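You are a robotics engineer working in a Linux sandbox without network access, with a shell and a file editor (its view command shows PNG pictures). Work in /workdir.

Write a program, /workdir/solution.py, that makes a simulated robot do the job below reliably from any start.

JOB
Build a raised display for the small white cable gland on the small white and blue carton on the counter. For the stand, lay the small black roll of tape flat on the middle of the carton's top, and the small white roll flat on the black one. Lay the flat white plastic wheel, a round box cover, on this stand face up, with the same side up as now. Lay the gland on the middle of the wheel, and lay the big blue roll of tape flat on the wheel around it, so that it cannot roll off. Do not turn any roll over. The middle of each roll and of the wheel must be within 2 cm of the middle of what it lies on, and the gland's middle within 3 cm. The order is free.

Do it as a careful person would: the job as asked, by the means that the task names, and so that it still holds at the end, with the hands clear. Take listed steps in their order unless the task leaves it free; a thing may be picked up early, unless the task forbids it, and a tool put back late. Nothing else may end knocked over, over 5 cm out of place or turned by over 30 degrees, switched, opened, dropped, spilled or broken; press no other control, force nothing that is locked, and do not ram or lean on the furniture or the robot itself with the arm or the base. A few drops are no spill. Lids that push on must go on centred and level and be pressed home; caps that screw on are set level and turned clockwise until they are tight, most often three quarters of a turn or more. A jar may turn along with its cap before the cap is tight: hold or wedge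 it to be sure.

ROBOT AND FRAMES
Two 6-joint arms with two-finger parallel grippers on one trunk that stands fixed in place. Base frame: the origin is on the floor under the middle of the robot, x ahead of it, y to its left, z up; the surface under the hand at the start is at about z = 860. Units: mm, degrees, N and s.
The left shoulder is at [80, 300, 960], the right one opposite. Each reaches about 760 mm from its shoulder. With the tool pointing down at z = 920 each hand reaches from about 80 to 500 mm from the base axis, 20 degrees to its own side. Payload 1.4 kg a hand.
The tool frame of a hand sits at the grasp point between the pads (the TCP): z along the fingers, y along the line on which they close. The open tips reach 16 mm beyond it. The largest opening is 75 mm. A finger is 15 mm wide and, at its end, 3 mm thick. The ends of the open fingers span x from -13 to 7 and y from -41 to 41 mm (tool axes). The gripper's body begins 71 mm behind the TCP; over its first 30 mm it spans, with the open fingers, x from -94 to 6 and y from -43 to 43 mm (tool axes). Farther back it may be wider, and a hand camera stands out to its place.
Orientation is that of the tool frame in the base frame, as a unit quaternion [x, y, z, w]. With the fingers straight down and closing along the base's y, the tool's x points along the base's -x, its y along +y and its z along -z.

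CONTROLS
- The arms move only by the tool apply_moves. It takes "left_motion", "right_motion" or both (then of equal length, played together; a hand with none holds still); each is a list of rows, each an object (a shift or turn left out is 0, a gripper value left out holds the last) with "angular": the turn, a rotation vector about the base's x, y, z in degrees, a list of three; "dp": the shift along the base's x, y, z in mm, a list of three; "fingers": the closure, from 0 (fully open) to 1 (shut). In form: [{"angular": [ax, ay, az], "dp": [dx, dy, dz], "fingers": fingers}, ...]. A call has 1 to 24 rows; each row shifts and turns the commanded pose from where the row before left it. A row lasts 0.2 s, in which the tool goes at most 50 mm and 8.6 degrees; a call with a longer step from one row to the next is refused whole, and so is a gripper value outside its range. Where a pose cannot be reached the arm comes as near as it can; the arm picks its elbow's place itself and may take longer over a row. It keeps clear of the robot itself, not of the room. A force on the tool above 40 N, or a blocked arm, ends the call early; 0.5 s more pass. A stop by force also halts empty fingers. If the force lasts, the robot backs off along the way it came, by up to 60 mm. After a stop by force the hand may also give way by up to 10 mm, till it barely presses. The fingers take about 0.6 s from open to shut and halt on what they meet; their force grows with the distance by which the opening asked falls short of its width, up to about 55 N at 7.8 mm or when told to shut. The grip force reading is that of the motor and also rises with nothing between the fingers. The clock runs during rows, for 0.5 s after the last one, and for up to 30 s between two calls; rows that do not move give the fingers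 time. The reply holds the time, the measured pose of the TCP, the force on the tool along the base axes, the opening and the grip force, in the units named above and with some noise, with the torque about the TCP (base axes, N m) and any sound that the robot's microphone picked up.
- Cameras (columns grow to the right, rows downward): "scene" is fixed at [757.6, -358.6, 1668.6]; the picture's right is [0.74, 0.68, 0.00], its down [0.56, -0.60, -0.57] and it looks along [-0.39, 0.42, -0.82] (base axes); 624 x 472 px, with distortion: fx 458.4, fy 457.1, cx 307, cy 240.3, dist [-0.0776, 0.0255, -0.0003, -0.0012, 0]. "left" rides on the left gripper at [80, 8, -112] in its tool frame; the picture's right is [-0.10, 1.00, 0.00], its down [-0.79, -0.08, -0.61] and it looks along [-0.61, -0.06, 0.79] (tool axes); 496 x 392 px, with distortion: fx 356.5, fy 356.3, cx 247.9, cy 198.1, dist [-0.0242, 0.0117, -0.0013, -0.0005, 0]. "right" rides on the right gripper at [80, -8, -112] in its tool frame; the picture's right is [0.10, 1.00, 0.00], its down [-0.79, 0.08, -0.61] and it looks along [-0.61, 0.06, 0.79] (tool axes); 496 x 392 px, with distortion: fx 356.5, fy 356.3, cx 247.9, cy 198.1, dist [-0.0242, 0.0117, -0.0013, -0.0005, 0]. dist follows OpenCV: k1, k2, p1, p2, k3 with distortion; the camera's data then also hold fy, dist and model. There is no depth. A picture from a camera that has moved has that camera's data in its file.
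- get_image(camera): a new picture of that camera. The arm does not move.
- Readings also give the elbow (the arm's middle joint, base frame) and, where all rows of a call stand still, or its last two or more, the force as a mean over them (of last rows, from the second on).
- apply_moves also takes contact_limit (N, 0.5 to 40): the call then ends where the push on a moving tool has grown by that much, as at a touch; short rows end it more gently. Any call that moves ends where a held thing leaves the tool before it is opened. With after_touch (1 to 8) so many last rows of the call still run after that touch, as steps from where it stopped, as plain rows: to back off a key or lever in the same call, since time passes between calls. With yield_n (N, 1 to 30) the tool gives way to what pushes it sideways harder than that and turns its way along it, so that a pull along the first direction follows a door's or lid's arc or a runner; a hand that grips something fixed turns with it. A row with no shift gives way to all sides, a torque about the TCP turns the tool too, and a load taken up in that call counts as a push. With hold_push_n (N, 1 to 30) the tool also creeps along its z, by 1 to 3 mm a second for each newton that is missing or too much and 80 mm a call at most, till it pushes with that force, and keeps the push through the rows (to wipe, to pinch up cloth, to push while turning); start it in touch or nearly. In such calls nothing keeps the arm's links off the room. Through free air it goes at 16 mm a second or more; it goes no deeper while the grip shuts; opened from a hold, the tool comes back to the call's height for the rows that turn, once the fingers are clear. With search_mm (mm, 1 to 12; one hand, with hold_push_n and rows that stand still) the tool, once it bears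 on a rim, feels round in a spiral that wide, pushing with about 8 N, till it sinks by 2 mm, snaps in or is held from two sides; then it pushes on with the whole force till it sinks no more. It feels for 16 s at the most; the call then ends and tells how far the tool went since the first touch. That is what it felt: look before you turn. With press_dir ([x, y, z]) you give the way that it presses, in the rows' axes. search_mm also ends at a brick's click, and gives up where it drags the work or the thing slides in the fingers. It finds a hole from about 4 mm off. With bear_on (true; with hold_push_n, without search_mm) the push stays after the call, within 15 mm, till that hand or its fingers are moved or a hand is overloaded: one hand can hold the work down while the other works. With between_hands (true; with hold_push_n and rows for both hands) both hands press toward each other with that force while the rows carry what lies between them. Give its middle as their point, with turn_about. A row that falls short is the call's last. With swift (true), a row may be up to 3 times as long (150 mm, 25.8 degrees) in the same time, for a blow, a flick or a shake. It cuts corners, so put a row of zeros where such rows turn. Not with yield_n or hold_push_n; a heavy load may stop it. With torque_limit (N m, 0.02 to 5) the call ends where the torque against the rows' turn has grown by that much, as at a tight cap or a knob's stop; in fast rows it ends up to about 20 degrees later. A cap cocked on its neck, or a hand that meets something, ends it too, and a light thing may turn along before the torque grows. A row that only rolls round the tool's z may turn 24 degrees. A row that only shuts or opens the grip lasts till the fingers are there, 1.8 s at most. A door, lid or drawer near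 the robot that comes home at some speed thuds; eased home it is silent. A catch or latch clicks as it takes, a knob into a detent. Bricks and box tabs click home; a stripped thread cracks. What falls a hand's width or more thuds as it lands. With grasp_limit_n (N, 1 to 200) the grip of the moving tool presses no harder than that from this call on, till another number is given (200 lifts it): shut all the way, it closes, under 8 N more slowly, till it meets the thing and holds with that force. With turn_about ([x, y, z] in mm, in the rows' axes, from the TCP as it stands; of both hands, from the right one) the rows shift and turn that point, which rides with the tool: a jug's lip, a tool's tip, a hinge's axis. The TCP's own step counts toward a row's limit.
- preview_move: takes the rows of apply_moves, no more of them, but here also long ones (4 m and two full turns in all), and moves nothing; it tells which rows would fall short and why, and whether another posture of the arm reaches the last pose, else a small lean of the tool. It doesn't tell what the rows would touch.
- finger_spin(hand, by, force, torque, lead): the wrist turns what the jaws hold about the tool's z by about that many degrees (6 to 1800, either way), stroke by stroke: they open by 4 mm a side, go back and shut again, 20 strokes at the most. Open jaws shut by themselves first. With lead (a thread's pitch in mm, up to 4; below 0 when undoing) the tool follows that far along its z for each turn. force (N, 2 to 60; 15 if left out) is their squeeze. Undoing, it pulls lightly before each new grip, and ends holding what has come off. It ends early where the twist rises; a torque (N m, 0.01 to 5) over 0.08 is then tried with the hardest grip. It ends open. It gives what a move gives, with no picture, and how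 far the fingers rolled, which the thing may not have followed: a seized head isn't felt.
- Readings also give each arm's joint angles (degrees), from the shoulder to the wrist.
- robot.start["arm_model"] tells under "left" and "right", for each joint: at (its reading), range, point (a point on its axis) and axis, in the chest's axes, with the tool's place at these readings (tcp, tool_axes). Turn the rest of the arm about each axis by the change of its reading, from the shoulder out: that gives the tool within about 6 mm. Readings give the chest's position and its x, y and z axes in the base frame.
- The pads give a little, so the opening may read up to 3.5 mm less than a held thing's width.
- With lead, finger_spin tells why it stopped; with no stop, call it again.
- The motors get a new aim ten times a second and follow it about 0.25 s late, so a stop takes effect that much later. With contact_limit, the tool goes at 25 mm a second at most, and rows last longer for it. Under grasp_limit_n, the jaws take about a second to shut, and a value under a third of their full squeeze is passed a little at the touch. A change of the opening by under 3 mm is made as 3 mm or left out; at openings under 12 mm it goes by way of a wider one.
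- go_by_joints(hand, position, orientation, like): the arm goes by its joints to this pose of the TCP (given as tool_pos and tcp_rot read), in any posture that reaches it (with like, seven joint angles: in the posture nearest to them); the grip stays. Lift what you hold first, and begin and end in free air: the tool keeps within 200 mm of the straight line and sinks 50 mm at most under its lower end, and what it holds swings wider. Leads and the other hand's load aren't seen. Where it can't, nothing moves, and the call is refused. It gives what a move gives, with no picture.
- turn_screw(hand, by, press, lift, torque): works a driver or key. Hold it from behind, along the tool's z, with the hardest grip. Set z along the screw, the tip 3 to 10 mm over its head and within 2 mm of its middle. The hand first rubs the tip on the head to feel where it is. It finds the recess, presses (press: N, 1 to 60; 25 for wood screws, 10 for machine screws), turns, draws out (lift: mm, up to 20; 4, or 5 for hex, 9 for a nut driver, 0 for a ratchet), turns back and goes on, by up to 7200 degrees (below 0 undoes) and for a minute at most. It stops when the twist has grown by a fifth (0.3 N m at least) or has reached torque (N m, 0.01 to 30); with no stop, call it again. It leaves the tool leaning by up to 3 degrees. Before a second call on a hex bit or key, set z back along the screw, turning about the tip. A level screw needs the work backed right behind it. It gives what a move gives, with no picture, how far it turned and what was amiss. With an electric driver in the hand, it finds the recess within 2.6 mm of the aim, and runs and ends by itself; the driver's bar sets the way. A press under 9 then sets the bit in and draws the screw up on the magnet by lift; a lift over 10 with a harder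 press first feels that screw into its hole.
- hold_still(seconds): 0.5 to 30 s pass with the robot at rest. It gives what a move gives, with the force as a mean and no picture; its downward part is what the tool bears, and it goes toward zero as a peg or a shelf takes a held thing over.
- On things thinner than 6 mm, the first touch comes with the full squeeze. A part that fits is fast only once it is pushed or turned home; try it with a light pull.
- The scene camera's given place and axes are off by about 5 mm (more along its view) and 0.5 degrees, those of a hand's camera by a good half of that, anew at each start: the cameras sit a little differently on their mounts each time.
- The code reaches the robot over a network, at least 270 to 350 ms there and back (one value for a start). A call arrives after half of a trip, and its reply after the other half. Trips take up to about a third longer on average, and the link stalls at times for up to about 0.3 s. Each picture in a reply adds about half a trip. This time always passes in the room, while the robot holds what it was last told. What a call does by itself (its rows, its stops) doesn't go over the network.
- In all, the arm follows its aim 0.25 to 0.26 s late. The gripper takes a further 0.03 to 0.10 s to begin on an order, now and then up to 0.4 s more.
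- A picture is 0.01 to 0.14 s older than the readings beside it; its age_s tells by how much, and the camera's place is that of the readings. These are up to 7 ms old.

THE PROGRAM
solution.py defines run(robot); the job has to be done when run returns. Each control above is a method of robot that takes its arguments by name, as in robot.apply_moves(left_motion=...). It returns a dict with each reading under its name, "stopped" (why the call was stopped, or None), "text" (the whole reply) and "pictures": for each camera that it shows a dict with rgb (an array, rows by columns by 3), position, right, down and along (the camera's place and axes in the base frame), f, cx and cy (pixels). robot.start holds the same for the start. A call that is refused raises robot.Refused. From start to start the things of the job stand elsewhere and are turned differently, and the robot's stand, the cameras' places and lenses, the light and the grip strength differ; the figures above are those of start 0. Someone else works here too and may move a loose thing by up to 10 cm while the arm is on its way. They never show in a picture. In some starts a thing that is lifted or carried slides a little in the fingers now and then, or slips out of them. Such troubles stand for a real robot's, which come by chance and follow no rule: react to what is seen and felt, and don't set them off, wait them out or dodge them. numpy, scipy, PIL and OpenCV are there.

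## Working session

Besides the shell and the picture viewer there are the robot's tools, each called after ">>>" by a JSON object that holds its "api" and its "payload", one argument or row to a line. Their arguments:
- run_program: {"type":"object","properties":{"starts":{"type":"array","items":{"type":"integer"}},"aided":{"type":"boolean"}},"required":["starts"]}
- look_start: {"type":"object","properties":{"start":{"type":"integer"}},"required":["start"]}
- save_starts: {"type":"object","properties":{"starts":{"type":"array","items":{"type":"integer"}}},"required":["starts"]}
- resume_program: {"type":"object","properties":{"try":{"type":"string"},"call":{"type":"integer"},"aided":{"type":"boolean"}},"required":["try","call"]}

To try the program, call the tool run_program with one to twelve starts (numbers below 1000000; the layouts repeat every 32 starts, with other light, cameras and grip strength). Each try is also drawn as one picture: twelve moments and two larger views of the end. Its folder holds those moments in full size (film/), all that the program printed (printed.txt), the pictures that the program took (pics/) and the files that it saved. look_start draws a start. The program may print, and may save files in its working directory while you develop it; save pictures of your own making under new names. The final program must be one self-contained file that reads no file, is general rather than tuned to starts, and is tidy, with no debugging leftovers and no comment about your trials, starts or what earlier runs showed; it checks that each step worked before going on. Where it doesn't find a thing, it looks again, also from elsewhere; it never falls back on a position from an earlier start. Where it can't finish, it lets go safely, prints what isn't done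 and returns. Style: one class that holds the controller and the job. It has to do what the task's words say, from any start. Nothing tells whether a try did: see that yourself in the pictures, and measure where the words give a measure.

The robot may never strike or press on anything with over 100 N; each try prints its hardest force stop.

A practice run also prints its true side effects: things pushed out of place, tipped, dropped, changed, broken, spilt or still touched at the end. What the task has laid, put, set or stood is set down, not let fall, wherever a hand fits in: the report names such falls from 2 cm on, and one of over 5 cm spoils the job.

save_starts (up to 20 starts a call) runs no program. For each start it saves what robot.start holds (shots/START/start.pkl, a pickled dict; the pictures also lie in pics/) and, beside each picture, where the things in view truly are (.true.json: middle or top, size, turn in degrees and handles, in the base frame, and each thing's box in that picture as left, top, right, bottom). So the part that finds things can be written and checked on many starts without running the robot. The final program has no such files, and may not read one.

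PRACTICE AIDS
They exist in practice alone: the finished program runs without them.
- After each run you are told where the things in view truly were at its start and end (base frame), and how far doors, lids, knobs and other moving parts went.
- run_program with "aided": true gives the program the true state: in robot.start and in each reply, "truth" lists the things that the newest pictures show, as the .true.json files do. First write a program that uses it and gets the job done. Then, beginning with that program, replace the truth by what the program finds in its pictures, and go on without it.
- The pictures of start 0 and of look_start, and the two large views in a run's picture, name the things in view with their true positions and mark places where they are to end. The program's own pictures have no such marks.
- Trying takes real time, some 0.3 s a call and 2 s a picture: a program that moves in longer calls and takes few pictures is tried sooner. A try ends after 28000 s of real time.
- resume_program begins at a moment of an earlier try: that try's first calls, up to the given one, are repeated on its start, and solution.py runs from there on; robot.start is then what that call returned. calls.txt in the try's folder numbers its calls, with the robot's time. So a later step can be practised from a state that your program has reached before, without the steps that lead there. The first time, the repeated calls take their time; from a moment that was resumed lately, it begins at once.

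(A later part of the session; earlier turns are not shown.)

```bash
cd /workdir; cat /tmp/a.txt | tail -60; ls runs | tail -20; wc -l solution.py dev/*.py; cat runs/018_start55/printed.txt; cat runs/018_start55/calls.txt | wc -l
```

```text
26
016_start14 at [ 772. -271.] h0 edge 380 {}
017_start24 at [ 767. -267.] h-0 edge 330 {}
016_start14 at [ 785. -261.] h0 edge 380 {}
014_start9 at [ 758. -301.] h0 edge 362 {}
blue roll move {'direct': 30, 'FAIL': 4, 'relay': 6} time mean 4.1 max 35.7
26
016_start14 at [ 745. -168.] h73 edge 380 {}
014_start7 at [714. -73.] h182 edge 385 {'carto': [-25.0, 134.0]}
blue roll drop {'direct': 27, 'relay': 11, 'FAIL': 2} time mean 2.7 max 25.3
26
016_start20 at [596.  64.] h53 edge 341 {'carto': [28.0, -90.0]}
016_start15 at [621. 140.] h64 edge 390 {'carto': [-16.0, -138.0]}
016_start21 at [717. 198.] h217 edge 424 {'carto': [-40.0, -99.0]}
016_start17 at [584. 202.] h228 edge 340 {'carto': [-60.0, -88.0]}
017_start22 at [625. 125.] h76 edge 390 {'carto': [-10.0, -109.0]}
gland drop {'direct': 55, 'FAIL': 5} time mean 3.5 max 27.0
26
wheel move {'direct': 100} time mean 1.6 max 7.3
016_start13
016_start14
016_start15
016_start16
016_start17
016_start18
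016_start20
016_start21
017_start22
017_start23
017_start24
017_start25
017_start27
017_start28
017_start29
017_start30
017_start31
018_start42
018_start55
018_start70
  1373 solution.py
   419 dev/a_geo.py
   318 dev/b_see.py
   334 dev/c_act.py
  1373 dev/core.py
  1341 dev/core_b.py
  1339 dev/core_old.py
    17 dev/crops.py
    13 dev/crown.py
   302 dev/d_job.py
    20 dev/dbgfit.py
    15 dev/e1.py
    20 dev/e2.py
    32 dev/e3.py
    28 dev/e4.py
    53 dev/e5.py
    22 dev/e6.py
     9 dev/ed.py
    24 dev/fing.py
    18 dev/gl1.py
    17 dev/gl2.py
    23 dev/gl3.py
    47 dev/gl4.py
    22 dev/gl5.py
    20 dev/kin0.py
    10 dev/l1.py
    31 dev/l2.py
    14 dev/l3.py
    38 dev/l4.py
    35 dev/l5.py
    18 dev/l6.py
   113 dev/lib0.py
    37 dev/mc.py
    10 dev/mont.py
    18 dev/moves.py
    35 dev/ov.py
    17 dev/pinch.py
    17 dev/proj0.py
    26 dev/replay.py
     9 dev/showpics.py
     9 dev/summ.py
    27 dev/t1.py
    17 dev/t2.py
    28 dev/t3.py
    21 dev/t4.py
    32 dev/tip.py
    12 dev/tip2.py
    48 dev/tip3.py
    13 dev/tip4.py
    71 dev/vis0.py
    85 dev/z_dbg.py
  7990 total
Setback: the white roll wasn't where it had been seen.
Done. Off the middle: black roll 5 mm, white roll 6 mm, wheel 5 mm, blue roll 16 mm, gland 20 mm.
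330
```

```bash
cd /workdir; cat dev/d_job.py
```

```text
    # ---------------------------------------------------------------- looking around

    def peer(self, arm, point, headings=None):
        """Looks at a point of the counter with a hand's camera, from well above everything."""
        ahead = bearing(point - shoulder(arm))
        for (away, pitch), heading in product(((170, 65), (200, 55), (260, 48), (330, 42), (220, 75)),
                                              headings or (ahead, ahead + 25, ahead - 25)):
            axes = attitude(heading, pitch)
            pose = frame(np.r_[point[:2], COUNTER] - away * axes[:, 2], axes)
            if joint_room(joints_for(arm, self.aim(arm, pose))) > 3 and self.clearance(arm, [pose], OPEN)[0] > 45:
                self.travel(arm, pose, OPEN)
                self.look(arm)
                return

    def present(self, name):
        """Whether a thing was seen at its last look, or bears one that was."""
        return name in self.things and (self.things[name].sure or any(
            base == name and self.offset(upper) < 40.0 and self.present(upper) for upper, base in BASE_OF.items()))

    def missing(self):
        return [name for name in SEARCH_ORDER if not self.present(name)]

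    def calibrate(self):
        """Shows each hand's camera the things and the counter's edge, which teaches the filter that arm's errors."""
        for arm in SIDE:
            plain = [self.middle(name) for name in (BLACK, WHITE, BLUE) if name in self.things]
            for point in sorted(plain, key=lambda point: norm(point - shoulder(arm)))[:2]:
                self.peer(arm, point)
            if CARTON in self.things:
                self.peer(arm, self.middle(CARTON))
            if EDGE in self.things:
                y = self.middle(WHEEL)[1] if WHEEL in self.things else 0.0
                self.peer(arm, np.array([self.middle(EDGE)[0] + 55.0, y, COUNTER]), [-90 * SIDE[arm], -80 * SIDE[arm]])
            self.park(arm)

    def search_at(self, point):
        arm, other = ('left', 'right') if point[1] >= 0 else ('right', 'left')
        self.park(other)
        self.peer(arm, point)

    def overview(self):
        for arm in SIDE:
            self.park(arm)
        view = self.look('scene')
        if EDGE in self.things:
            self.map_obstacles(view)

    def verify(self, name):
        """Whether a thing is there; a hand's camera has a close look unless that is beyond doubt."""
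        if not self.present(name) or name not in self.proven:
            self.search_at(self.middle(name))
        if not self.present(name) and name not in self.proven:
            self.mirages.append((name, self.middle(name)))
        return self.present(name)

    def survey(self):
        """Looks from above with the arms out of the way, then with the hands' cameras for whatever isn't seen."""
        self.overview()
        if not self.calibrated:
            self.calibrated = True
            self.calibrate()
        for name in [*reversed(BASE_OF), CARTON]:
            for _ in range(3):
                if name not in self.things or self.verify(name):
                    break
                del self.things[name]
                self.overview()
        edge = self.middle(EDGE)[0] if EDGE in self.things else 400.0
        for y, x in product((160, 330, 0, -160, -330), (220, 70, 340)):
            if self.missing():
                self.search_at(np.array([edge + x, y, COUNTER]))
        for arm in SIDE:
            self.park(arm)

    def confirm(self, arm, name, planned):
        """Looks at the thing under the hand; gives the motion that takes its planned pose to where it is seen."""
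        if name not in self.look(arm).seen and name not in self.look('scene').seen:
            self.things[name].sure = False
            raise RuntimeError(f"the {name} wasn't seen under the hand")
        now = self.pose(name)
        spin = (bearing(now[:, 0]) - bearing(planned[:, 0]) + 90.0) % 180.0 - 90.0
        if norm(now[:3, 3] - planned[:3, 3]) > 14.0 or abs(spin) > 15.0:
            raise RuntimeError(f"the {name} wasn't where it had been seen")
        return frame(now[:3, 3], turn(z=spin)) @ frame(-planned[:3, 3])

    # ---------------------------------------------------------------- handling

    def go_exactly(self, arm, pose, speed=8.0, **options):
        self.glide(arm, pose, speed)
        return self.settle(arm, pose, **options)

    def hover(self, arm, pose, height, gap=None):
        above = self.within_reach(arm, shifted(pose, height * UP))
        self.travel(arm, above, gap)
        self.settle(arm, above, tolerance=2.5, tries=3)

    def leave(self, arm, name):
        """Takes the open hand away from a thing."""
        if name == WHEEL:
            tool = self.hand(arm)
            self.glide(arm, shifted(tool, -(WHEEL_BITE + 25.0) * tool[:3, 2]), 6.0)
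        self.rise(arm, 30.0, 6.0)
        self.rise(arm, 30.0)

    def squeezed(self, arm, name):
        """The pose in the tool frame that a thing takes as the pads close on it."""
        grip, pad = inv(self.hand(arm)) @ self.pose(name), np.array([0.0, 0.0, 8.0])
        if name == WHEEL:
            pad = min(carry(grip, circle(SHAPE[name].radius, -SHAPE[name].half, 72)), key=norm)
        axis = grip[:3, 0 if name == GLAND else 2]
        wanted = axis * ([0, 1, 0] if name == WHEEL else [1, 0, 1])
        grip = frame(pad, turn(*np.degrees(np.cross(axis, wanted / norm(wanted))))) @ frame(-pad) @ grip
        grip[1, 3] = np.sign(grip[1, 3]) * (SHAPE[name].radius - self.gap[arm] / 2 - 1.0) if name == BLUE else 0.0
        return grip

    def pick(self, arm, name, grip):
        """Takes a thing, checks that it is held and lifts it. Gives the tool pose at which it was taken."""
        planned, how = self.pose(name), GRIP[name]
        start = self.way_out(name, planned @ grip)[0] if name == WHEEL else planned @ grip
        self.hover(arm, start, HOVER + (10.0 if name == WHEEL else 0.0), how.opening)
        tool = self.confirm(arm, name, planned) @ planned @ grip
        if name == WHEEL:
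            self.go_exactly(arm, self.way_out(name, tool)[0], tolerance=2.0)
            tool = self.confirm(arm, name, planned) @ planned @ grip
        else:
            self.go_exactly(arm, shifted(tool, (2 * SHAPE[name].half - 2.0) * UP))
        self.handled.add(name)
        try:
            if self.go_exactly(arm, tool, 6.0) > 7.0:
                raise RuntimeError(f"the fingers didn't get round the {name}")
            self.set_fingers(arm, 0.0, grasp_limit_n=how.force)
            if not how.held[0] < self.gap[arm] < how.held[1]:
                raise RuntimeError(f"the fingers didn't close on the {name}")
        except RuntimeError:
            self.set_fingers(arm, how.opening)
            self.believe_lying(name, self.middle(name), bearing(self.pose(name)[:, 0]), planned[2, 3] - SHAPE[name].half, 6.0)
            self.leave(arm, name)
            raise
        shift = 4.0 if name == WHEEL else 2.0
        self.believe(name, self.squeezed(arm, name), [shift, 1.0, shift, 2.0, 2.0, 2.0], arm)
        self.rise(arm, 45.0, 7.0)
        return tool

    def check_load(self, arm, name):
        """Measures how the thing sits in the fingers, since it may have slid; names all that was seen meanwhile."""
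        slot = self.slot[name]
        self.cover[slot, slot] += np.square([2.0, 0.4, 2.0, 1.0, 2.0, 1.0])
        return self.look('scene').seen | self.look(arm).seen

    def release(self, arm, name, floor):
        pose = self.pose(name)
        self.believe_lying(name, pose[:3, 3], bearing(pose[:, 0]), floor, 3.0)
        self.set_fingers(arm, min(OPEN, self.gap[arm] + GRIP[name].release))
        self.leave(arm, name)
        self.look(arm)

    def lay(self, arm, name, spot=None):
        """Sets the held thing down in its place on the stand, or on a given spot of the counter."""
        base = BASE_OF[name] if spot is None else EDGE
        high, low = (42.0, 29.0) if name == GLAND and spot is None else (30.0, 11.0)

        def target():
            return self.place_for(name) if spot is None else spot

        def tool_pose():
            return self.laying_pose(arm, name, self.grip_on(name), target(), style)

        ready = False
        for attempt in range(4):
            style = self.best_laying(arm, name, self.grip_on(name), target(), base)[1]
            if style is None:
                raise RuntimeError(f"the {name} can't be set down the way it is held")
            if ready and norm(apart(shifted(tool_pose(), high * UP), self.hand(arm))[:2]) < 25.0:
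                break
            self.hover(arm, tool_pose(), high + 15.0 * (attempt > 0 and not ready))
            seen = self.check_load(arm, name)
            stand = {CARTON} | {other for other in BASE_OF if self.offset(other) < np.inf}
            ready = spot is not None or (self.present(base) and bool(seen & stand))
        else:
            raise RuntimeError(f"the {base} wasn't seen under the {name}")
        self.go_exactly(arm, self.within_reach(arm, shifted(tool_pose(), low * UP)))
        self.check_load(arm, name)
        if not self.present(base) or norm(apart(tool_pose(), self.hand(arm))[:2]) > 20.0:
            raise RuntimeError(f"the {base} wasn't where it had been seen")
        tool = tool_pose()
        for height in (low, low / 2) if low > 20.0 else (low,):
            self.go_exactly(arm, self.within_reach(arm, shifted(tool, height * UP)), 5.0, tolerance=1.5, tries=4)
        if self.touch_down(arm, shifted(tool, -0.5 * UP)) > 12.0:
            self.rise(arm, 20.0, 6.0)
            raise RuntimeError(f'the {name} met something on its way down')
        self.release(arm, name, target()[2])

    def drag(self, arm, tool, heading, pitch):
        """Slides the fingertips lightly over the counter from this pose, stroke by stroke, with the wheel before them."""
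        back, hook = towards(heading), self.hook_pose(np.zeros(3), heading, pitch)[:3, 3]
        self.glide(arm, shifted(tool, -3.0 * UP), 4.0)
        lead = apart(self.command[arm], self.aim(arm, tool))
        for _ in range(16):
            left = (self.inset() - WHEEL_INSET) / back[0]
            if left < 2.0:
                return
            lead[2] = max(lead[2] - np.clip(self.hand(arm)[2, 3] - tool[2, 3] - 1.0, 0.0, 3.0), -14.0)
            self.steer(arm, nudge(self.aim(arm, tool), lead), 4.0)
            tool = shifted(tool, -back * min(0.8 * left + 1.0, 30.0))
            self.steer(arm, nudge(self.aim(arm, tool), lead), 4.0)
            hooked = self.hand(arm)[:3, 3] - hook
            pushed = min((hooked - self.middle(WHEEL)) @ back, 0.0)
            self.believe_lying(WHEEL, self.middle(WHEEL) + pushed * back, 0.0, COUNTER, 4.0)
            if WHEEL not in self.look(arm).seen and WHEEL not in self.look('scene').seen:
                raise RuntimeError("the wheel wasn't seen at the fingers")
            if (hooked - self.middle(WHEEL)) @ back < -8.0 or norm(apart(tool, self.hand(arm))[:2]) > 30.0:
                break
        raise RuntimeError("the wheel didn't follow the fingers")

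    def pull_wheel(self):
        """Draws the wheel to the counter's edge, till its rim stands out far enough to be pinched."""
        arm, heading, pitch = self.plan_pull()
        planned, back = self.pose(WHEEL), towards(heading)
        self.hover(arm, self.hook_pose(planned[:3, 3] + 11.0 * back, heading, pitch), HOVER, GRIP[WHEEL].opening)
        self.confirm(arm, WHEEL, planned)
        tool = self.hook_pose(self.middle(WHEEL) + 11.0 * back, heading, pitch)
        try:
            self.go_exactly(arm, shifted(tool, 9.0 * UP), tolerance=2.0, tries=3)
            self.drag(arm, tool, heading, pitch)
        finally:
            eased = shifted(self.hand(arm), 12.0 * back)
            self.steer(arm, self.aim(arm, eased), 6.0)
            self.steer(arm, self.aim(arm, shifted(eased, 50.0 * UP)), 8.0)
            self.believe_lying(WHEEL, self.middle(WHEEL), 0.0, COUNTER, 2.5)
        self.look(arm)

    def advance(self, name):
        """Makes the next move towards having the thing in its place."""
        if name != WHEEL:
            arm, grip, spot = self.plan(name)
        elif self.support_of(WHEEL) == EDGE and self.inset() > WHEEL_INSET + 6.0:
            return self.pull_wheel()
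        else:
            (_, arm, grip), spot = self.plan_pinch(), None
            if arm is None:
                raise RuntimeError('no way was found to pinch the wheel')
        floor = self.top(self.support_of(name))
        taken = self.pick(arm, name, grip)
        try:
            self.lay(arm, name, spot)
        except RuntimeError:
            if self.held_by(arm):
                self.hover(arm, taken, HOVER)
                self.go_exactly(arm, taken, 5.0, tolerance=2.0, tries=3)
                self.release(arm, name, floor)
            raise

    # ---------------------------------------------------------------- the job

    def offset(self, name):
        """How far a thing's middle is from that of its base; infinite if it doesn't lie on it."""
        base = BASE_OF[name]
        if name not in self.things or base not in self.things or self.things[name].holder:
            return np.inf
        if abs(self.middle(name)[2] - SHAPE[name].half - self.top(base)) > 3.0:
            return np.inf
        return norm((self.middle(name) - self.middle(base))[:2])

    def undone(self):
        """The things that aren't in place, lowest first. The top one is held to a closer measure."""
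        placed = [name for name in BASE_OF if self.offset(name) < np.inf]
        limits = {name: 30.0 if name == GLAND else 15.0 if placed[-1:] == [name] else 20.0 for name in BASE_OF}
        return [name for name in BASE_OF if self.offset(name) > limits[name]]

    def clear_hands(self):
        for arm in SIDE:
            if self.hand(arm)[2, 3] < COUNTER + 130.0 and not self.held_by(arm):
                self.rise(arm, COUNTER + 140.0 - self.hand(arm)[2, 3], 15.0)

    def build(self):
        setbacks = 0
        for _ in range(24):
            try:
                self.clear_hands()
                self.survey()
                todo = self.undone()
                if not todo or setbacks >= 8:
                    break
                lost = [name for name in self.missing() if name in (EDGE, todo[0], BASE_OF[todo[0]])]
                if lost:
                    setbacks += 3
                    raise RuntimeError(f"the {lost[0]} wasn't found")
                if any(BASE_OF[name] == todo[0] and self.offset(name) < np.inf for name in BASE_OF):
                    break
                self.advance(todo[0])
            except (RuntimeError, self.robot.Refused) as trouble:
                setbacks += 1
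                print(f'Setback: {trouble}.')
        for name in self.undone():
            print(f'Not done: the {name} is not in its place on the {BASE_OF[name]}.')
        if not self.undone():
            print('Done. Off the middle: ' + ', '.join(f'{name} {self.offset(name):.0f} mm' for name in BASE_OF) + '.')


def run(robot):
    DisplayBuilder(robot).build()
```

```bash
cd /workdir; cat dev/a_geo.py
```

```text
"""Builds a raised display on the carton: black roll, white roll, wheel, blue roll and cable gland.

The things are found by fitting their known shapes to the edges in the pictures. One Kalman filter holds their
poses together with the errors of the cameras and of the arms, so every picture also calibrates the robot.
Units are mm, degrees and N; poses are 4 x 4 matrices in the base frame.
"""
import re
from itertools import product
from types import SimpleNamespace as Record

import cv2
import numpy as np
from numpy.linalg import inv, norm
from scipy.spatial.transform import Rotation

COUNTER = 860.0
UP = np.array([0.0, 0.0, 1.0])
SIDE = {'left': 1, 'right': -1}

CARTON, BLACK, WHITE, WHEEL = 'carton', 'black roll', 'white roll', 'wheel'
BLUE, GLAND, EDGE = 'blue roll', 'gland', "counter's edge"
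BASE_OF = {BLACK: CARTON, WHITE: BLACK, WHEEL: WHITE, BLUE: WHEEL, GLAND: WHEEL}
SEARCH_ORDER = (EDGE, BLUE, BLACK, CARTON, WHITE, WHEEL, GLAND)
LONG = (CARTON, GLAND)
SHAPE = {
    CARTON: Record(radius=65.0, half=30.0, colour='pale', box=np.array([55.0, 35.0, 30.0]), band=19.0),
    BLACK: Record(radius=31.0, half=9.5, colour='dark', bevel=0.0, bore=17.0, core=20.0),
    WHITE: Record(radius=31.0, half=9.5, colour='pale', bevel=0.0, bore=17.0, core=20.0),
    WHEEL: Record(radius=58.0, half=3.5, colour='pale', bevel=2.0, bore=0.0, core=0.0),
    BLUE: Record(radius=56.0, half=12.5, colour='blue', bevel=0.0, bore=38.0, core=41.0),
    GLAND: Record(radius=30.0, half=9.5, colour='pale'),
    EDGE: Record(radius=0.0, half=0.0, colour='pale'),
}
# The gland along its own x: its cylinders (radius, from, to) and the rims of its ends (radius, place, bore).
GLAND_PARTS = ((8.6, -29.0, -16.5), (8.8, -13.0, 13.0), (10.4, 13.3, 28.5))
GLAND_ENDS = ((7.5, -30.8, 3.7), (10.3, 28.5, 8.0))
# The corners of a finger's inner and outer outline in the tool frame, with y counted from the pad.
FINGER_OUTLINES = np.array([[(-40.6, 0.0, -35.9), (-16.7, 0.0, 1.6), (-4.3, 0.0, 15.2)],
                            [(10.7, 15.9, -43.6), (9.1, 5.95, -15.3), (7.4, 1.7, 16.2)]])
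GOOD_FIT, PROVING_FIT, CLEAR_FIT = 0.42, 0.6, 0.75

# How each thing is held: the opening on the way to it, the squeeze, the openings that tell that it is held,
# how much wider the fingers go to release it and how far it may lean as it is set down.
OPEN = 75.0
GRIP = {
    BLACK: Record(opening=OPEN, force=30.0, held=(52.0, 66.0), release=OPEN, lean=12),
    WHITE: Record(opening=OPEN, force=30.0, held=(52.0, 66.0), release=OPEN, lean=12),
    WHEEL: Record(opening=56.0, force=25.0, held=(2.5, 16.0), release=32.0, lean=0),
    BLUE: Record(opening=46.0, force=40.0, held=(12.0, 32.0), release=20.0, lean=3),
    GLAND: Record(opening=44.0, force=25.0, held=(10.0, 23.0), release=12.0, lean=18),
}
HOVER = 35.0
DETOUR = 9.0
# How far a command may lead the arm: in all, and more than it did when a correction began.
MOST_LEAD = np.array([16.0, 16.0, 22.0, 4.0, 4.0, 4.0])
MORE_LEAD = np.array([12.0, 12.0, 15.0, 3.0, 3.0, 3.0])
WHEEL_INSET, WHEEL_BITE = 21.0, 19.0
PARK = np.array([-45.0, -5.0, 100.0, 65.0, 90.0, 0.0])

# The hand's shape for clearance checks: points on a finger (y counted from the pad) and balls (x, y, z, radius).
FINGER_POINTS = np.array([(x, y, z) for x, thick, z in (
    (6, 2.5, 16), (-5, 2.5, 15.5), (7, 4, 9), (-16, 4, 2), (7, 6, 0), (8, 7.5, -8), (8, 10, -15), (8, 13, -22),
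    (8, 16, -30), (8, 20, -39), (8, 24, -48), (8, 24, -62), (-25, 8, -12), (-50, 20, -45)) for y in (0, thick)])
HAND_BALLS = np.array([(x, y, z, 0.0) for x, y, z in product((6, -44, -94), (-43, 0, 43), (-71, -101))]
                      + [(-44, 0, -125, 34), (20, 0, -122, 7), (50, 5, -118, 7), (82, 8, -114, 14)])
TRUNK = ('box', np.array([[1, 0, 0, -60], [0, 1, 0, 0], [0, 0, 1, -840], [0, 0, 0, 1.0]]), (130.0, 420.0, 30.0))

JOINT_LOW = np.array([-140, -80, 24, -86, 8, -114])
JOINT_HIGH = np.array([160, 110, 168, 86, 172, 114])
UPPER_ARM, FOREARM, WRIST, ELBOW_BEND = 264.0, 252.25, 74.0, 13.76
WRIST_TO_TCP = np.array([44.0, 0.0, 166.3])

# Spread of each arm's errors: joint zeros, tool shift, sag, base shift, link lengths, base tilt, camera mount
# and the play that changes as the arm moves.
PLAY = np.array([1.2, 1.2, 1.2, 0.25, 0.25, 0.25])
ARM_SPREAD = np.r_[[2.0] * 6, [3.0] * 3, 0.1, 0.15, 0.5, 6.0, 4.0, 3.0, 2.0, 2.0, 0.5, 0.5, [3.0] * 3, [0.3] * 3, PLAY]
SCENE_SPREAD = np.array([7.0, 7.0, 9.0, 0.6, 0.6, 0.6])

# The plan view of the counter in which things are searched.
CELL = 2.0
PLAN_X, PLAN_Y = np.meshgrid(np.arange(230.0, 900.0, CELL), np.arange(-560.0, 560.0, CELL))


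def turn(x=0.0, y=0.0, z=0.0):
    return cv2.Rodrigues(np.radians([x, y, z]))[0]


def frame(position, axes=np.eye(3)):
    pose = np.eye(4)
    pose[:3, :3], pose[:3, 3] = axes, position
    return pose


def nudge(pose, step):
    """Shifts a pose by step[:3] and turns it about its own origin by step[3:]."""
    return frame(pose[:3, 3] + step[:3], turn(*step[3:]) @ pose[:3, :3])


def shifted(pose, shift):
    return frame(pose[:3, 3] + shift, pose[:3, :3])


def apart(pose, origin):
    """The step that nudges origin into pose."""
    twist = cv2.Rodrigues(pose[:3, :3] @ origin[:3, :3].T)[0].ravel()
    return np.r_[pose[:3, 3] - origin[:3, 3], np.degrees(twist)]


def carry(pose, points):
    return points @ pose[:3, :3].T + pose[:3, 3]


def bearing(vector):
    return np.degrees(np.arctan2(vector[1], vector[0]))


def towards(heading):
    return turn(z=heading)[:, 0]


def attitude(heading, pitch, roll=0.0):
    """Tool axes for fingers that point along heading and pitch degrees below the level."""
    return turn(z=heading) @ turn(y=90.0 + pitch) @ turn(z=roll)


def shoulder(arm):
    return np.array([60.0, 300.0 * SIDE[arm], 960.0])


def links(arm, joints):
    """The shoulder, the elbow, the wrist's two joints and the tool pose at these joint angles."""
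    swing = turn(z=-SIDE[arm] * joints[0])
    root = shoulder(arm) + 20.0 * swing[:, 0]
    elbow = root + UPPER_ARM * swing @ turn(y=joints[1])[:, 2]
    knuckle = elbow + FOREARM * swing @ turn(y=joints[1] + joints[2] - ELBOW_BEND)[:, 2]
    axes = swing @ turn(y=joints[1] + joints[2] + joints[3])
    wrist = knuckle + WRIST * axes[:, 2]
    axes = axes @ turn(x=-SIDE[arm] * (joints[4] - 90.0)) @ turn(z=-SIDE[arm] * joints[5])
    return root, elbow, knuckle, wrist, frame(wrist + axes @ WRIST_TO_TCP, axes)


def joints_for(arm, pose):
    """Joint angles for a tool pose; the elbow is straight where the pose is too far."""
    wrist = pose[:3, 3] - pose[:3, :3] @ WRIST_TO_TCP - shoulder(arm)
    swing = bearing(wrist)
    axes = turn(z=-swing) @ pose[:3, :3]
    dip = (np.degrees(np.arctan2(axes[0, 2], axes[2, 2])) + 45.0) % 360.0 - 45.0
    yaw, roll = -np.degrees(np.arcsin(np.clip(axes[1, 2], -1, 1))), np.degrees(np.arctan2(axes[1, 0], axes[1, 1]))
    out = norm(wrist[:2]) - 20.0 - WRIST * np.sin(np.radians(dip))
    high = wrist[2] - WRIST * np.cos(np.radians(dip))
    bend = np.arccos(np.clip((out ** 2 + high ** 2 - UPPER_ARM ** 2 - FOREARM ** 2) / (2 * UPPER_ARM * FOREARM), -1, 1))
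    lean = np.degrees(np.arctan2(out, high) - np.arctan2(FOREARM * np.sin(bend), UPPER_ARM + FOREARM * np.cos(bend)))
    elbow = np.degrees(bend) + ELBOW_BEND
    return np.array([-SIDE[arm] * swing, lean, elbow, dip - lean - elbow, 90.0 - SIDE[arm] * yaw, -SIDE[arm] * roll])


def joint_room(joints):
    return min((joints - JOINT_LOW).min(), (JOINT_HIGH - joints).min())


def drawn_in(arm, pose, elbow):
    """The pose, drawn in towards the shoulder till the elbow's angle is at least this."""
    inward = -towards(bearing(pose[:3, 3] - shoulder(arm)))
    for _ in range(200):
        if joints_for(arm, pose)[2] >= elbow:
            break
        pose = shifted(pose, inward)
    return pose


def true_pose(arm, reading, error):
    """Where the tool really is when it is read at this pose, given the arm's errors."""
    joints = joints_for(arm, reading)
    *points, tool = links(arm, joints)
    root, elbow, knuckle = (norm((point - shoulder(arm))[:2]) / 100.0 for point in points[:3])
    hand = norm((carry(tool, np.array([-40.0, 0.0, -100.0])) - shoulder(arm))[:2]) / 100.0
    forearm_load = 0.5 * (knuckle - elbow)
    load = np.array([1.4 * (hand - root) + 2.0 * (elbow - root) + forearm_load,
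                     1.4 * (hand - elbow) + forearm_load, 0.8 * (hand - knuckle)])
    root, elbow, knuckle, _, pose = links(arm, joints + error[:6] + np.r_[0.0, error[9:12] * load, 0.0, 0.0])
    pose = shifted(pose, pose[:3, :3] @ error[6:9] + error[12:15] + reading[:3, 3] - tool[:3, 3]
                   + error[15] * (elbow - root) / UPPER_ARM + error[16] * (knuckle - elbow) / FOREARM)
    tilt = turn(error[17], error[18])
    return nudge(frame(shoulder(arm) - tilt @ shoulder(arm), tilt) @ pose, error[25:31])


def distance(points, solids):
    """Signed distance from each point to the nearest solid; a solid is (kind, inverse pose, size)."""
    nearest = np.full(points.shape[:-1], 1e3)
    for kind, into, size in solids:
        x, y, z = np.moveaxis(carry(into, points), -1, 0)
        if kind == 'box':
            beyond = [abs(x) - size[0], abs(y) - size[1], abs(z) - size[2]]
        elif kind == 'tube':
            radial = np.hypot(x, y)
            beyond = [np.maximum(radial - size[0], size[1] - radial if size[1] else -1e3), abs(z) - size[2]]
        else:
            out = abs(y) - size / 2
            beyond = [np.maximum(-out, out - np.maximum(5.5 - 0.2 * z, 3.5 - 0.42 * z)),
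                      np.maximum(x - 8.0, 0.8 * (0.75 * z - 16.0 - x)), abs(z + 27.5) - 43.5]
        beyond = np.array(beyond)
        nearest = np.minimum(nearest, norm(np.maximum(beyond, 0), axis=0) + np.minimum(beyond.max(0), 0))
    return nearest


def solid_of(name, pose, filled=False):
    shape = SHAPE[name]
    if name == CARTON:
        return 'box', inv(pose), shape.box
    if name == EDGE:
        return 'box', inv(pose @ frame([400.0, 0.0, -400.0])), (400.0, 2000.0, 400.0)
    if name == GLAND:
        return 'tube', inv(pose @ frame([0, 0, 0], turn(y=90.0))), (shape.half, 0.0, shape.radius)
    return 'tube', inv(pose), (shape.radius, 0.0 if filled else shape.bore, shape.half)


def rod(start, end, radius):
    axis = (end - start) / norm(end - start)
    axes = turn(z=bearing(axis)) @ turn(y=np.degrees(np.arccos(axis[2])))
    return 'tube', inv(frame((start + end) / 2, axes)), (radius, 0.0, norm(end - start) / 2 + radius / 2)


def circle(radius, height, count):
    angle = np.arange(count) * 2 * np.pi / count
    return np.c_[radius * np.cos(angle), radius * np.sin(angle), np.full(count, height)]


def line_curve(start, end, spacing, weight=1.0):
    start, end = np.array(start, float), np.array(end, float)
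    count = int(np.clip(norm(end - start) / spacing, 2, 60))
    return np.linspace(start, end, count + 2)[1:-1], np.tile((end - start) / norm(end - start), (count, 1)), weight


def rim_curve(radius, height, eye, spacing, part='all', weight=1.0):
    """A circle round z, or the part of it whose outside faces the eye ('near') or doesn't ('far')."""
    points = circle(radius, height, int(np.clip(2 * np.pi * radius / spacing, 12, 120)))
    near = points[:, :2] @ eye[:2] > radius ** 2
    points = points[{'all': near | ~near, 'near': near, 'far': ~near}[part]]
    return points, np.cross(UP, points) / radius, weight


def flank_curves(radius, low, high, eye, spacing):
    """The two lines on which a cylinder round z turns away from the eye."""
    if norm(eye[:2]) < 1.05 * radius:
        return []
    spread = np.degrees(np.arccos(radius / norm(eye[:2])))
    feet = [radius * towards(bearing(eye) + side * spread) for side in (-1, 1)]
    sparse = spacing * norm(eye) / norm(eye[:2])
    return [line_curve(foot + low * UP, foot + high * UP, sparse) for foot in feet if high - low > 2 * sparse]


def outline(name, eye, spacing):
    """The curves (points, tangents, weight) that a thing shows to an eye, and points on its plain faces."""
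    shape = SHAPE[name]
    if name == EDGE:
        return [line_curve([0, y, -2], [0, y + 200, -2], spacing) for y in range(-400, 400, 200)], \
            np.linspace([15.0, -400.0, 0.0], [15.0, 400.0, 0.0], 60)
    if name == CARTON:
        curves = []
        for axis, first, second in product(range(3), (-1, 1), (-1, 1)):
            side = np.roll([0, first, second], axis)
            if (side * eye > shape.box).any():
                middle, along = side * shape.box, np.eye(3)[axis] * shape.box
                curves.append(line_curve(middle - along, middle + along, spacing, 0.3 if side[2] < 0 else 1.0))
        if abs(eye[1]) > shape.box[1]:
            y = np.sign(eye[1]) * shape.box[1]
            curves.append(line_curve([-shape.box[0], y, shape.band], [shape.box[0], y, shape.band], spacing))
        return curves, np.array([[x, y, 30.0] for x, y in product(range(-48, 49, 12), (-28, -20, 20, 28))])
    if name == GLAND:
        lying = turn(y=88.0)
        eye = eye @ lying
        curves = [curve for part in GLAND_PARTS for curve in flank_curves(*part, eye, spacing)]
        curves.append(rim_curve(*GLAND_PARTS[-1][:2], eye, spacing, 'near', 0.7))
        for radius, end, bore in GLAND_ENDS:
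            faced = eye[2] / end > 1
            curves.append(rim_curve(radius, end, eye, spacing, 'far' if faced else 'near'))
            if faced and abs(eye[2] - end) > 0.4 * norm(eye) and spacing < 2.5:
                curves += [rim_curve(bore, end, eye, spacing), rim_curve(radius, end, eye, spacing, 'near', 0.5)]
        faces = np.linspace([0.0, 0.0, -24.0], [0.0, 0.0, 24.0], 12) + shape.half * towards(bearing(eye))
        return [(points @ lying.T, along @ lying.T, weight) for points, along, weight in curves], faces @ lying.T
    curves = flank_curves(shape.radius, -shape.half, shape.half, eye, spacing) if shape.bore else []
    faces = [rim_curve(shape.radius, 0.0, eye, 10.0, 'near')[0]] if shape.bore else [np.zeros((0, 3))]
    for end, bevel in ((-shape.half, 0.0), (shape.half, shape.bevel)):
        curves.append(rim_curve(shape.radius - bevel, end, eye, spacing, 'near', 0.5))
        if eye[2] / end > 1:
            steepness = abs(eye[2] - end) / norm(eye)
            curves.append(rim_curve(shape.radius, end - bevel / 2, eye, spacing, 'far'))
            if shape.bore and steepness > 0.12:
                curves += [rim_curve(inner, end, eye, spacing, weight=0.5) for inner in (shape.bore, shape.core)]
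            if steepness > 0.35:
                faces += [circle(shape.core + part * (shape.radius - shape.core), end, 16) for part in (0.35, 0.7)]
    return curves, np.vstack(faces)


def project(view, points):
    """Pixels of points that are given in the camera's frame."""
    depth = np.maximum(points[..., 2], 1.0)
    x, y = np.clip(points[..., 0] / depth, -1.5, 1.5), np.clip(points[..., 1] / depth, -1.5, 1.5)
    k1, k2, p1, p2, k3 = view.dist
    r2 = x * x + y * y
    gain = 1 + r2 * (k1 + r2 * (k2 + r2 * k3))
    return np.stack([x * gain + 2 * p1 * x * y + p2 * (r2 + 2 * x * x),
                     y * gain + 2 * p2 * x * y + p1 * (r2 + 2 * y * y)], -1) * view.focal + view.centre


def inside(view, pixels):
    return ((pixels > 2) & (pixels < view.size - 3)).all(-1)


def sample(image, pixels, method=cv2.INTER_LINEAR):
    grid = pixels.reshape(len(pixels), -1, 2).astype(np.float32)
    return cv2.remap(image, grid, None, method).reshape(pixels.shape[:-1] + image.shape[2:])


def edge_tensor(channels, valid):
    """Per pixel: the edge energy in units of the noise, and its parts along the doubled angle of the edge's normal."""
    dx, dy = (cv2.Sobel(channels, -1, *order) for order in ((1, 0), (0, 1)))
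    noise = np.median((dx * dx + dy * dy)[valid], axis=0) + 1e-6
    xx, xy, yy = ((part / noise).sum(-1) for part in (dx * dx, dx * dy, dy * dy))
    return np.dstack([xx + yy, xx - yy, 2 * xy]).astype(np.float32)


def edge_field(tensor, knee=20.0):
    """The edges' direction with their strength saturated at one."""
    return tensor[..., 1:] / (tensor[..., :1] + knee)


def doubled(normals):
    return np.stack([normals[..., 0] ** 2 - normals[..., 1] ** 2, 2 * normals[..., 0] * normals[..., 1]], -1)


def make_view(camera, picture):
    rgb = cv2.GaussianBlur(picture['rgb'].astype(np.float32), (0, 0), 0.7) + 4.0
    light = rgb.mean(-1)
    tint = np.log(rgb[..., 2] / np.sqrt(rgb[..., 0] * rgb[..., 1]))
    lit = light > np.percentile(light, 55)
    usual = np.percentile(light, 75)
    tint = cv2.GaussianBlur(tint - np.median(tint[lit]), (0, 0), 0.6)
    channels = np.dstack([np.sqrt(light), tint * np.minimum(light / usual, 1.0)]).astype(np.float32)
    blue, dark = tint > 0.45, light < 0.48 * usual
    colours = {'blue': blue, 'dark': dark & ~blue, 'pale': (light > 0.36 * usual) & (abs(tint) < 0.3)}
    tensor = edge_tensor(channels, lit)
    axes = Rotation.from_matrix(np.transpose([picture['right'], picture['down'], picture['along']])).as_matrix()
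    return Record(camera=camera, given=frame(picture['position'], axes), size=np.array(light.shape[::-1]),
                  focal=np.array([picture['f'], picture.get('fy', picture['f'])]), dist=picture.get('dist', [0] * 5),
                  centre=np.array([picture['cx'], picture['cy']]), channels=channels, tensor=tensor,
                  field=edge_field(tensor), colours={name: mask.astype(np.float32) for name, mask in colours.items()})


def curve_pixels(view, model, pose):
    """The model's pixels, the normals there and how a nudge of the pose moves the pixels."""
    points = carry(pose, model.points)
    pixels = project(view, points)
    by_shift = np.stack([project(view, points + 0.1 * axis) - pixels for axis in np.eye(3)], -1) / 0.1
    by_turn = np.radians(np.cross((points - pose[:3, 3])[:, None], by_shift))
    along = np.einsum('nij,nj->ni', by_shift, model.tangents @ pose[:3, :3].T)
    normals = along[:, ::-1] * [-1, 1] / (norm(along, axis=1, keepdims=True) + 1e-9)
    return pixels, normals, np.concatenate([by_shift, by_turn], -1)


def nearest_edges(view, pixels, normals, span):
    """For each pixel the way along its normal to a near and strong edge, and how clear that edge is."""
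    ways = np.arange(-span - 0.5, span + 0.6, 0.5)
    tensor = sample(view.tensor, pixels[:, None] + ways[:, None] * normals[:, None], cv2.INTER_CUBIC)
    aligned = (tensor[..., 1:] * doubled(normals)[:, None]).sum(-1)
    strength = np.sqrt(np.maximum(tensor[..., 0] + aligned, 0))
    clear = np.clip(aligned / (abs(tensor[..., 0]) + 12.0), 0, 1)[:, 1:-1]
    before, at, after = strength[:, :-2], strength[:, 1:-1], strength[:, 2:]
    clear = clear * ((at > before) & (at >= after))
    best = np.arange(len(pixels)), (clear * at ** 0.3 * np.exp(-0.5 * (ways[1:-1] / span) ** 2)).argmax(1)
    bend = np.minimum(before[best] - 2 * at[best] + after[best], -1e-6)
    return ways[1:-1][best[1]] + np.clip(0.25 * (before[best] - after[best]) / bend, -0.5, 0.5), clear[best]


def likely_steps(view, model, pose, cover):
    """Tries a grid of steps within the pose's uncertainty; gives the best few and the grid's pitch in pixels."""
    pixels, normals, motion = curve_pixels(view, model, pose)
    root = np.linalg.cholesky(cover)
    _, sizes, modes = np.linalg.svd(np.einsum('ni,nij->nj', normals, motion) @ root, full_matrices=False)
    sizes = sizes / np.sqrt(len(pixels))
    pitch = 1.2
    while np.prod(2 * np.floor(3.3 * sizes / pitch) + 1) > 12000:
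        pitch *= 1.1
    axes = [np.arange(-(3.3 * size // pitch), 3.3 * size // pitch + 1) * pitch / max(size, 1e-6) for size in sizes]
    grid = np.stack(np.meshgrid(*axes), -1).reshape(-1, 6)
    grid = grid[norm(grid, axis=1) < 3.8]
    steps = grid @ modes @ root.T
    some = slice(None, None, len(pixels) // 100 + 1)
    field = cv2.GaussianBlur(view.field, (0, 0), 0.6 * pitch)
    found = sample(field, pixels[some] + np.einsum('nij,kj->kni', motion[some], steps, optimize=True))
    scores = (found * doubled(normals[some])).sum(-1) @ model.weights[some] * np.exp(-0.01 * (grid ** 2).sum(1))
    best = [norm(grid, axis=1).argmin()]
    while len(best) < 5 and np.isfinite(scores.max()):
        best.append(scores.argmax())
        scores[norm((grid - grid[best[-1]]) * sizes, axis=1) < 2.1 * pitch] = -np.inf
    return steps[best], pitch


def align(view, model, pose, step, mean, cover, spans):
    """Refines the step that lays the model on the picture's edges; gives it, its information and the edges' support."""
    blur = np.hypot(0.35, 0.25 * view.focal[0] / max(norm(pose[:3, 3]), 80.0))
    members = np.eye(model.curves.max() + 1)[model.curves]
    prior = np.diag(np.r_[np.zeros(6), np.full(members.shape[1], blur ** -2)])
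    prior[:6, :6] = inv(cover)
    for span in spans:
        pixels, normals, motion = curve_pixels(view, model, nudge(pose, step))
        ways, clear = nearest_edges(view, pixels, normals, span + blur)
        rows = np.c_[np.einsum('ni,nij->nj', normals, motion), members]
        change, spread = np.zeros(len(prior)), max(0.35 * span, blur, 0.7)
        for _ in range(4):
            trust = clear * model.weights / (spread ** 2 * (1 + ((ways - rows @ change) / (1.5 * spread)) ** 2) ** 2)
            information = rows.T @ (rows * trust[:, None])
            change = np.linalg.solve(information + prior, rows.T @ (trust * ways) + prior[:, :6] @ (mean - step))
        step = step + change[:6]
    agree = clear * np.exp(-((ways - rows[:, :6] @ change[:6]) / (1.0 + 1.5 * blur)) ** 2)
    coupling = information[:6, 6:]
    information = information[:6, :6] - coupling @ np.linalg.solve((information + prior)[6:, 6:], coupling.T)
    return step, information, agree @ model.weights / model.weights.sum()
```

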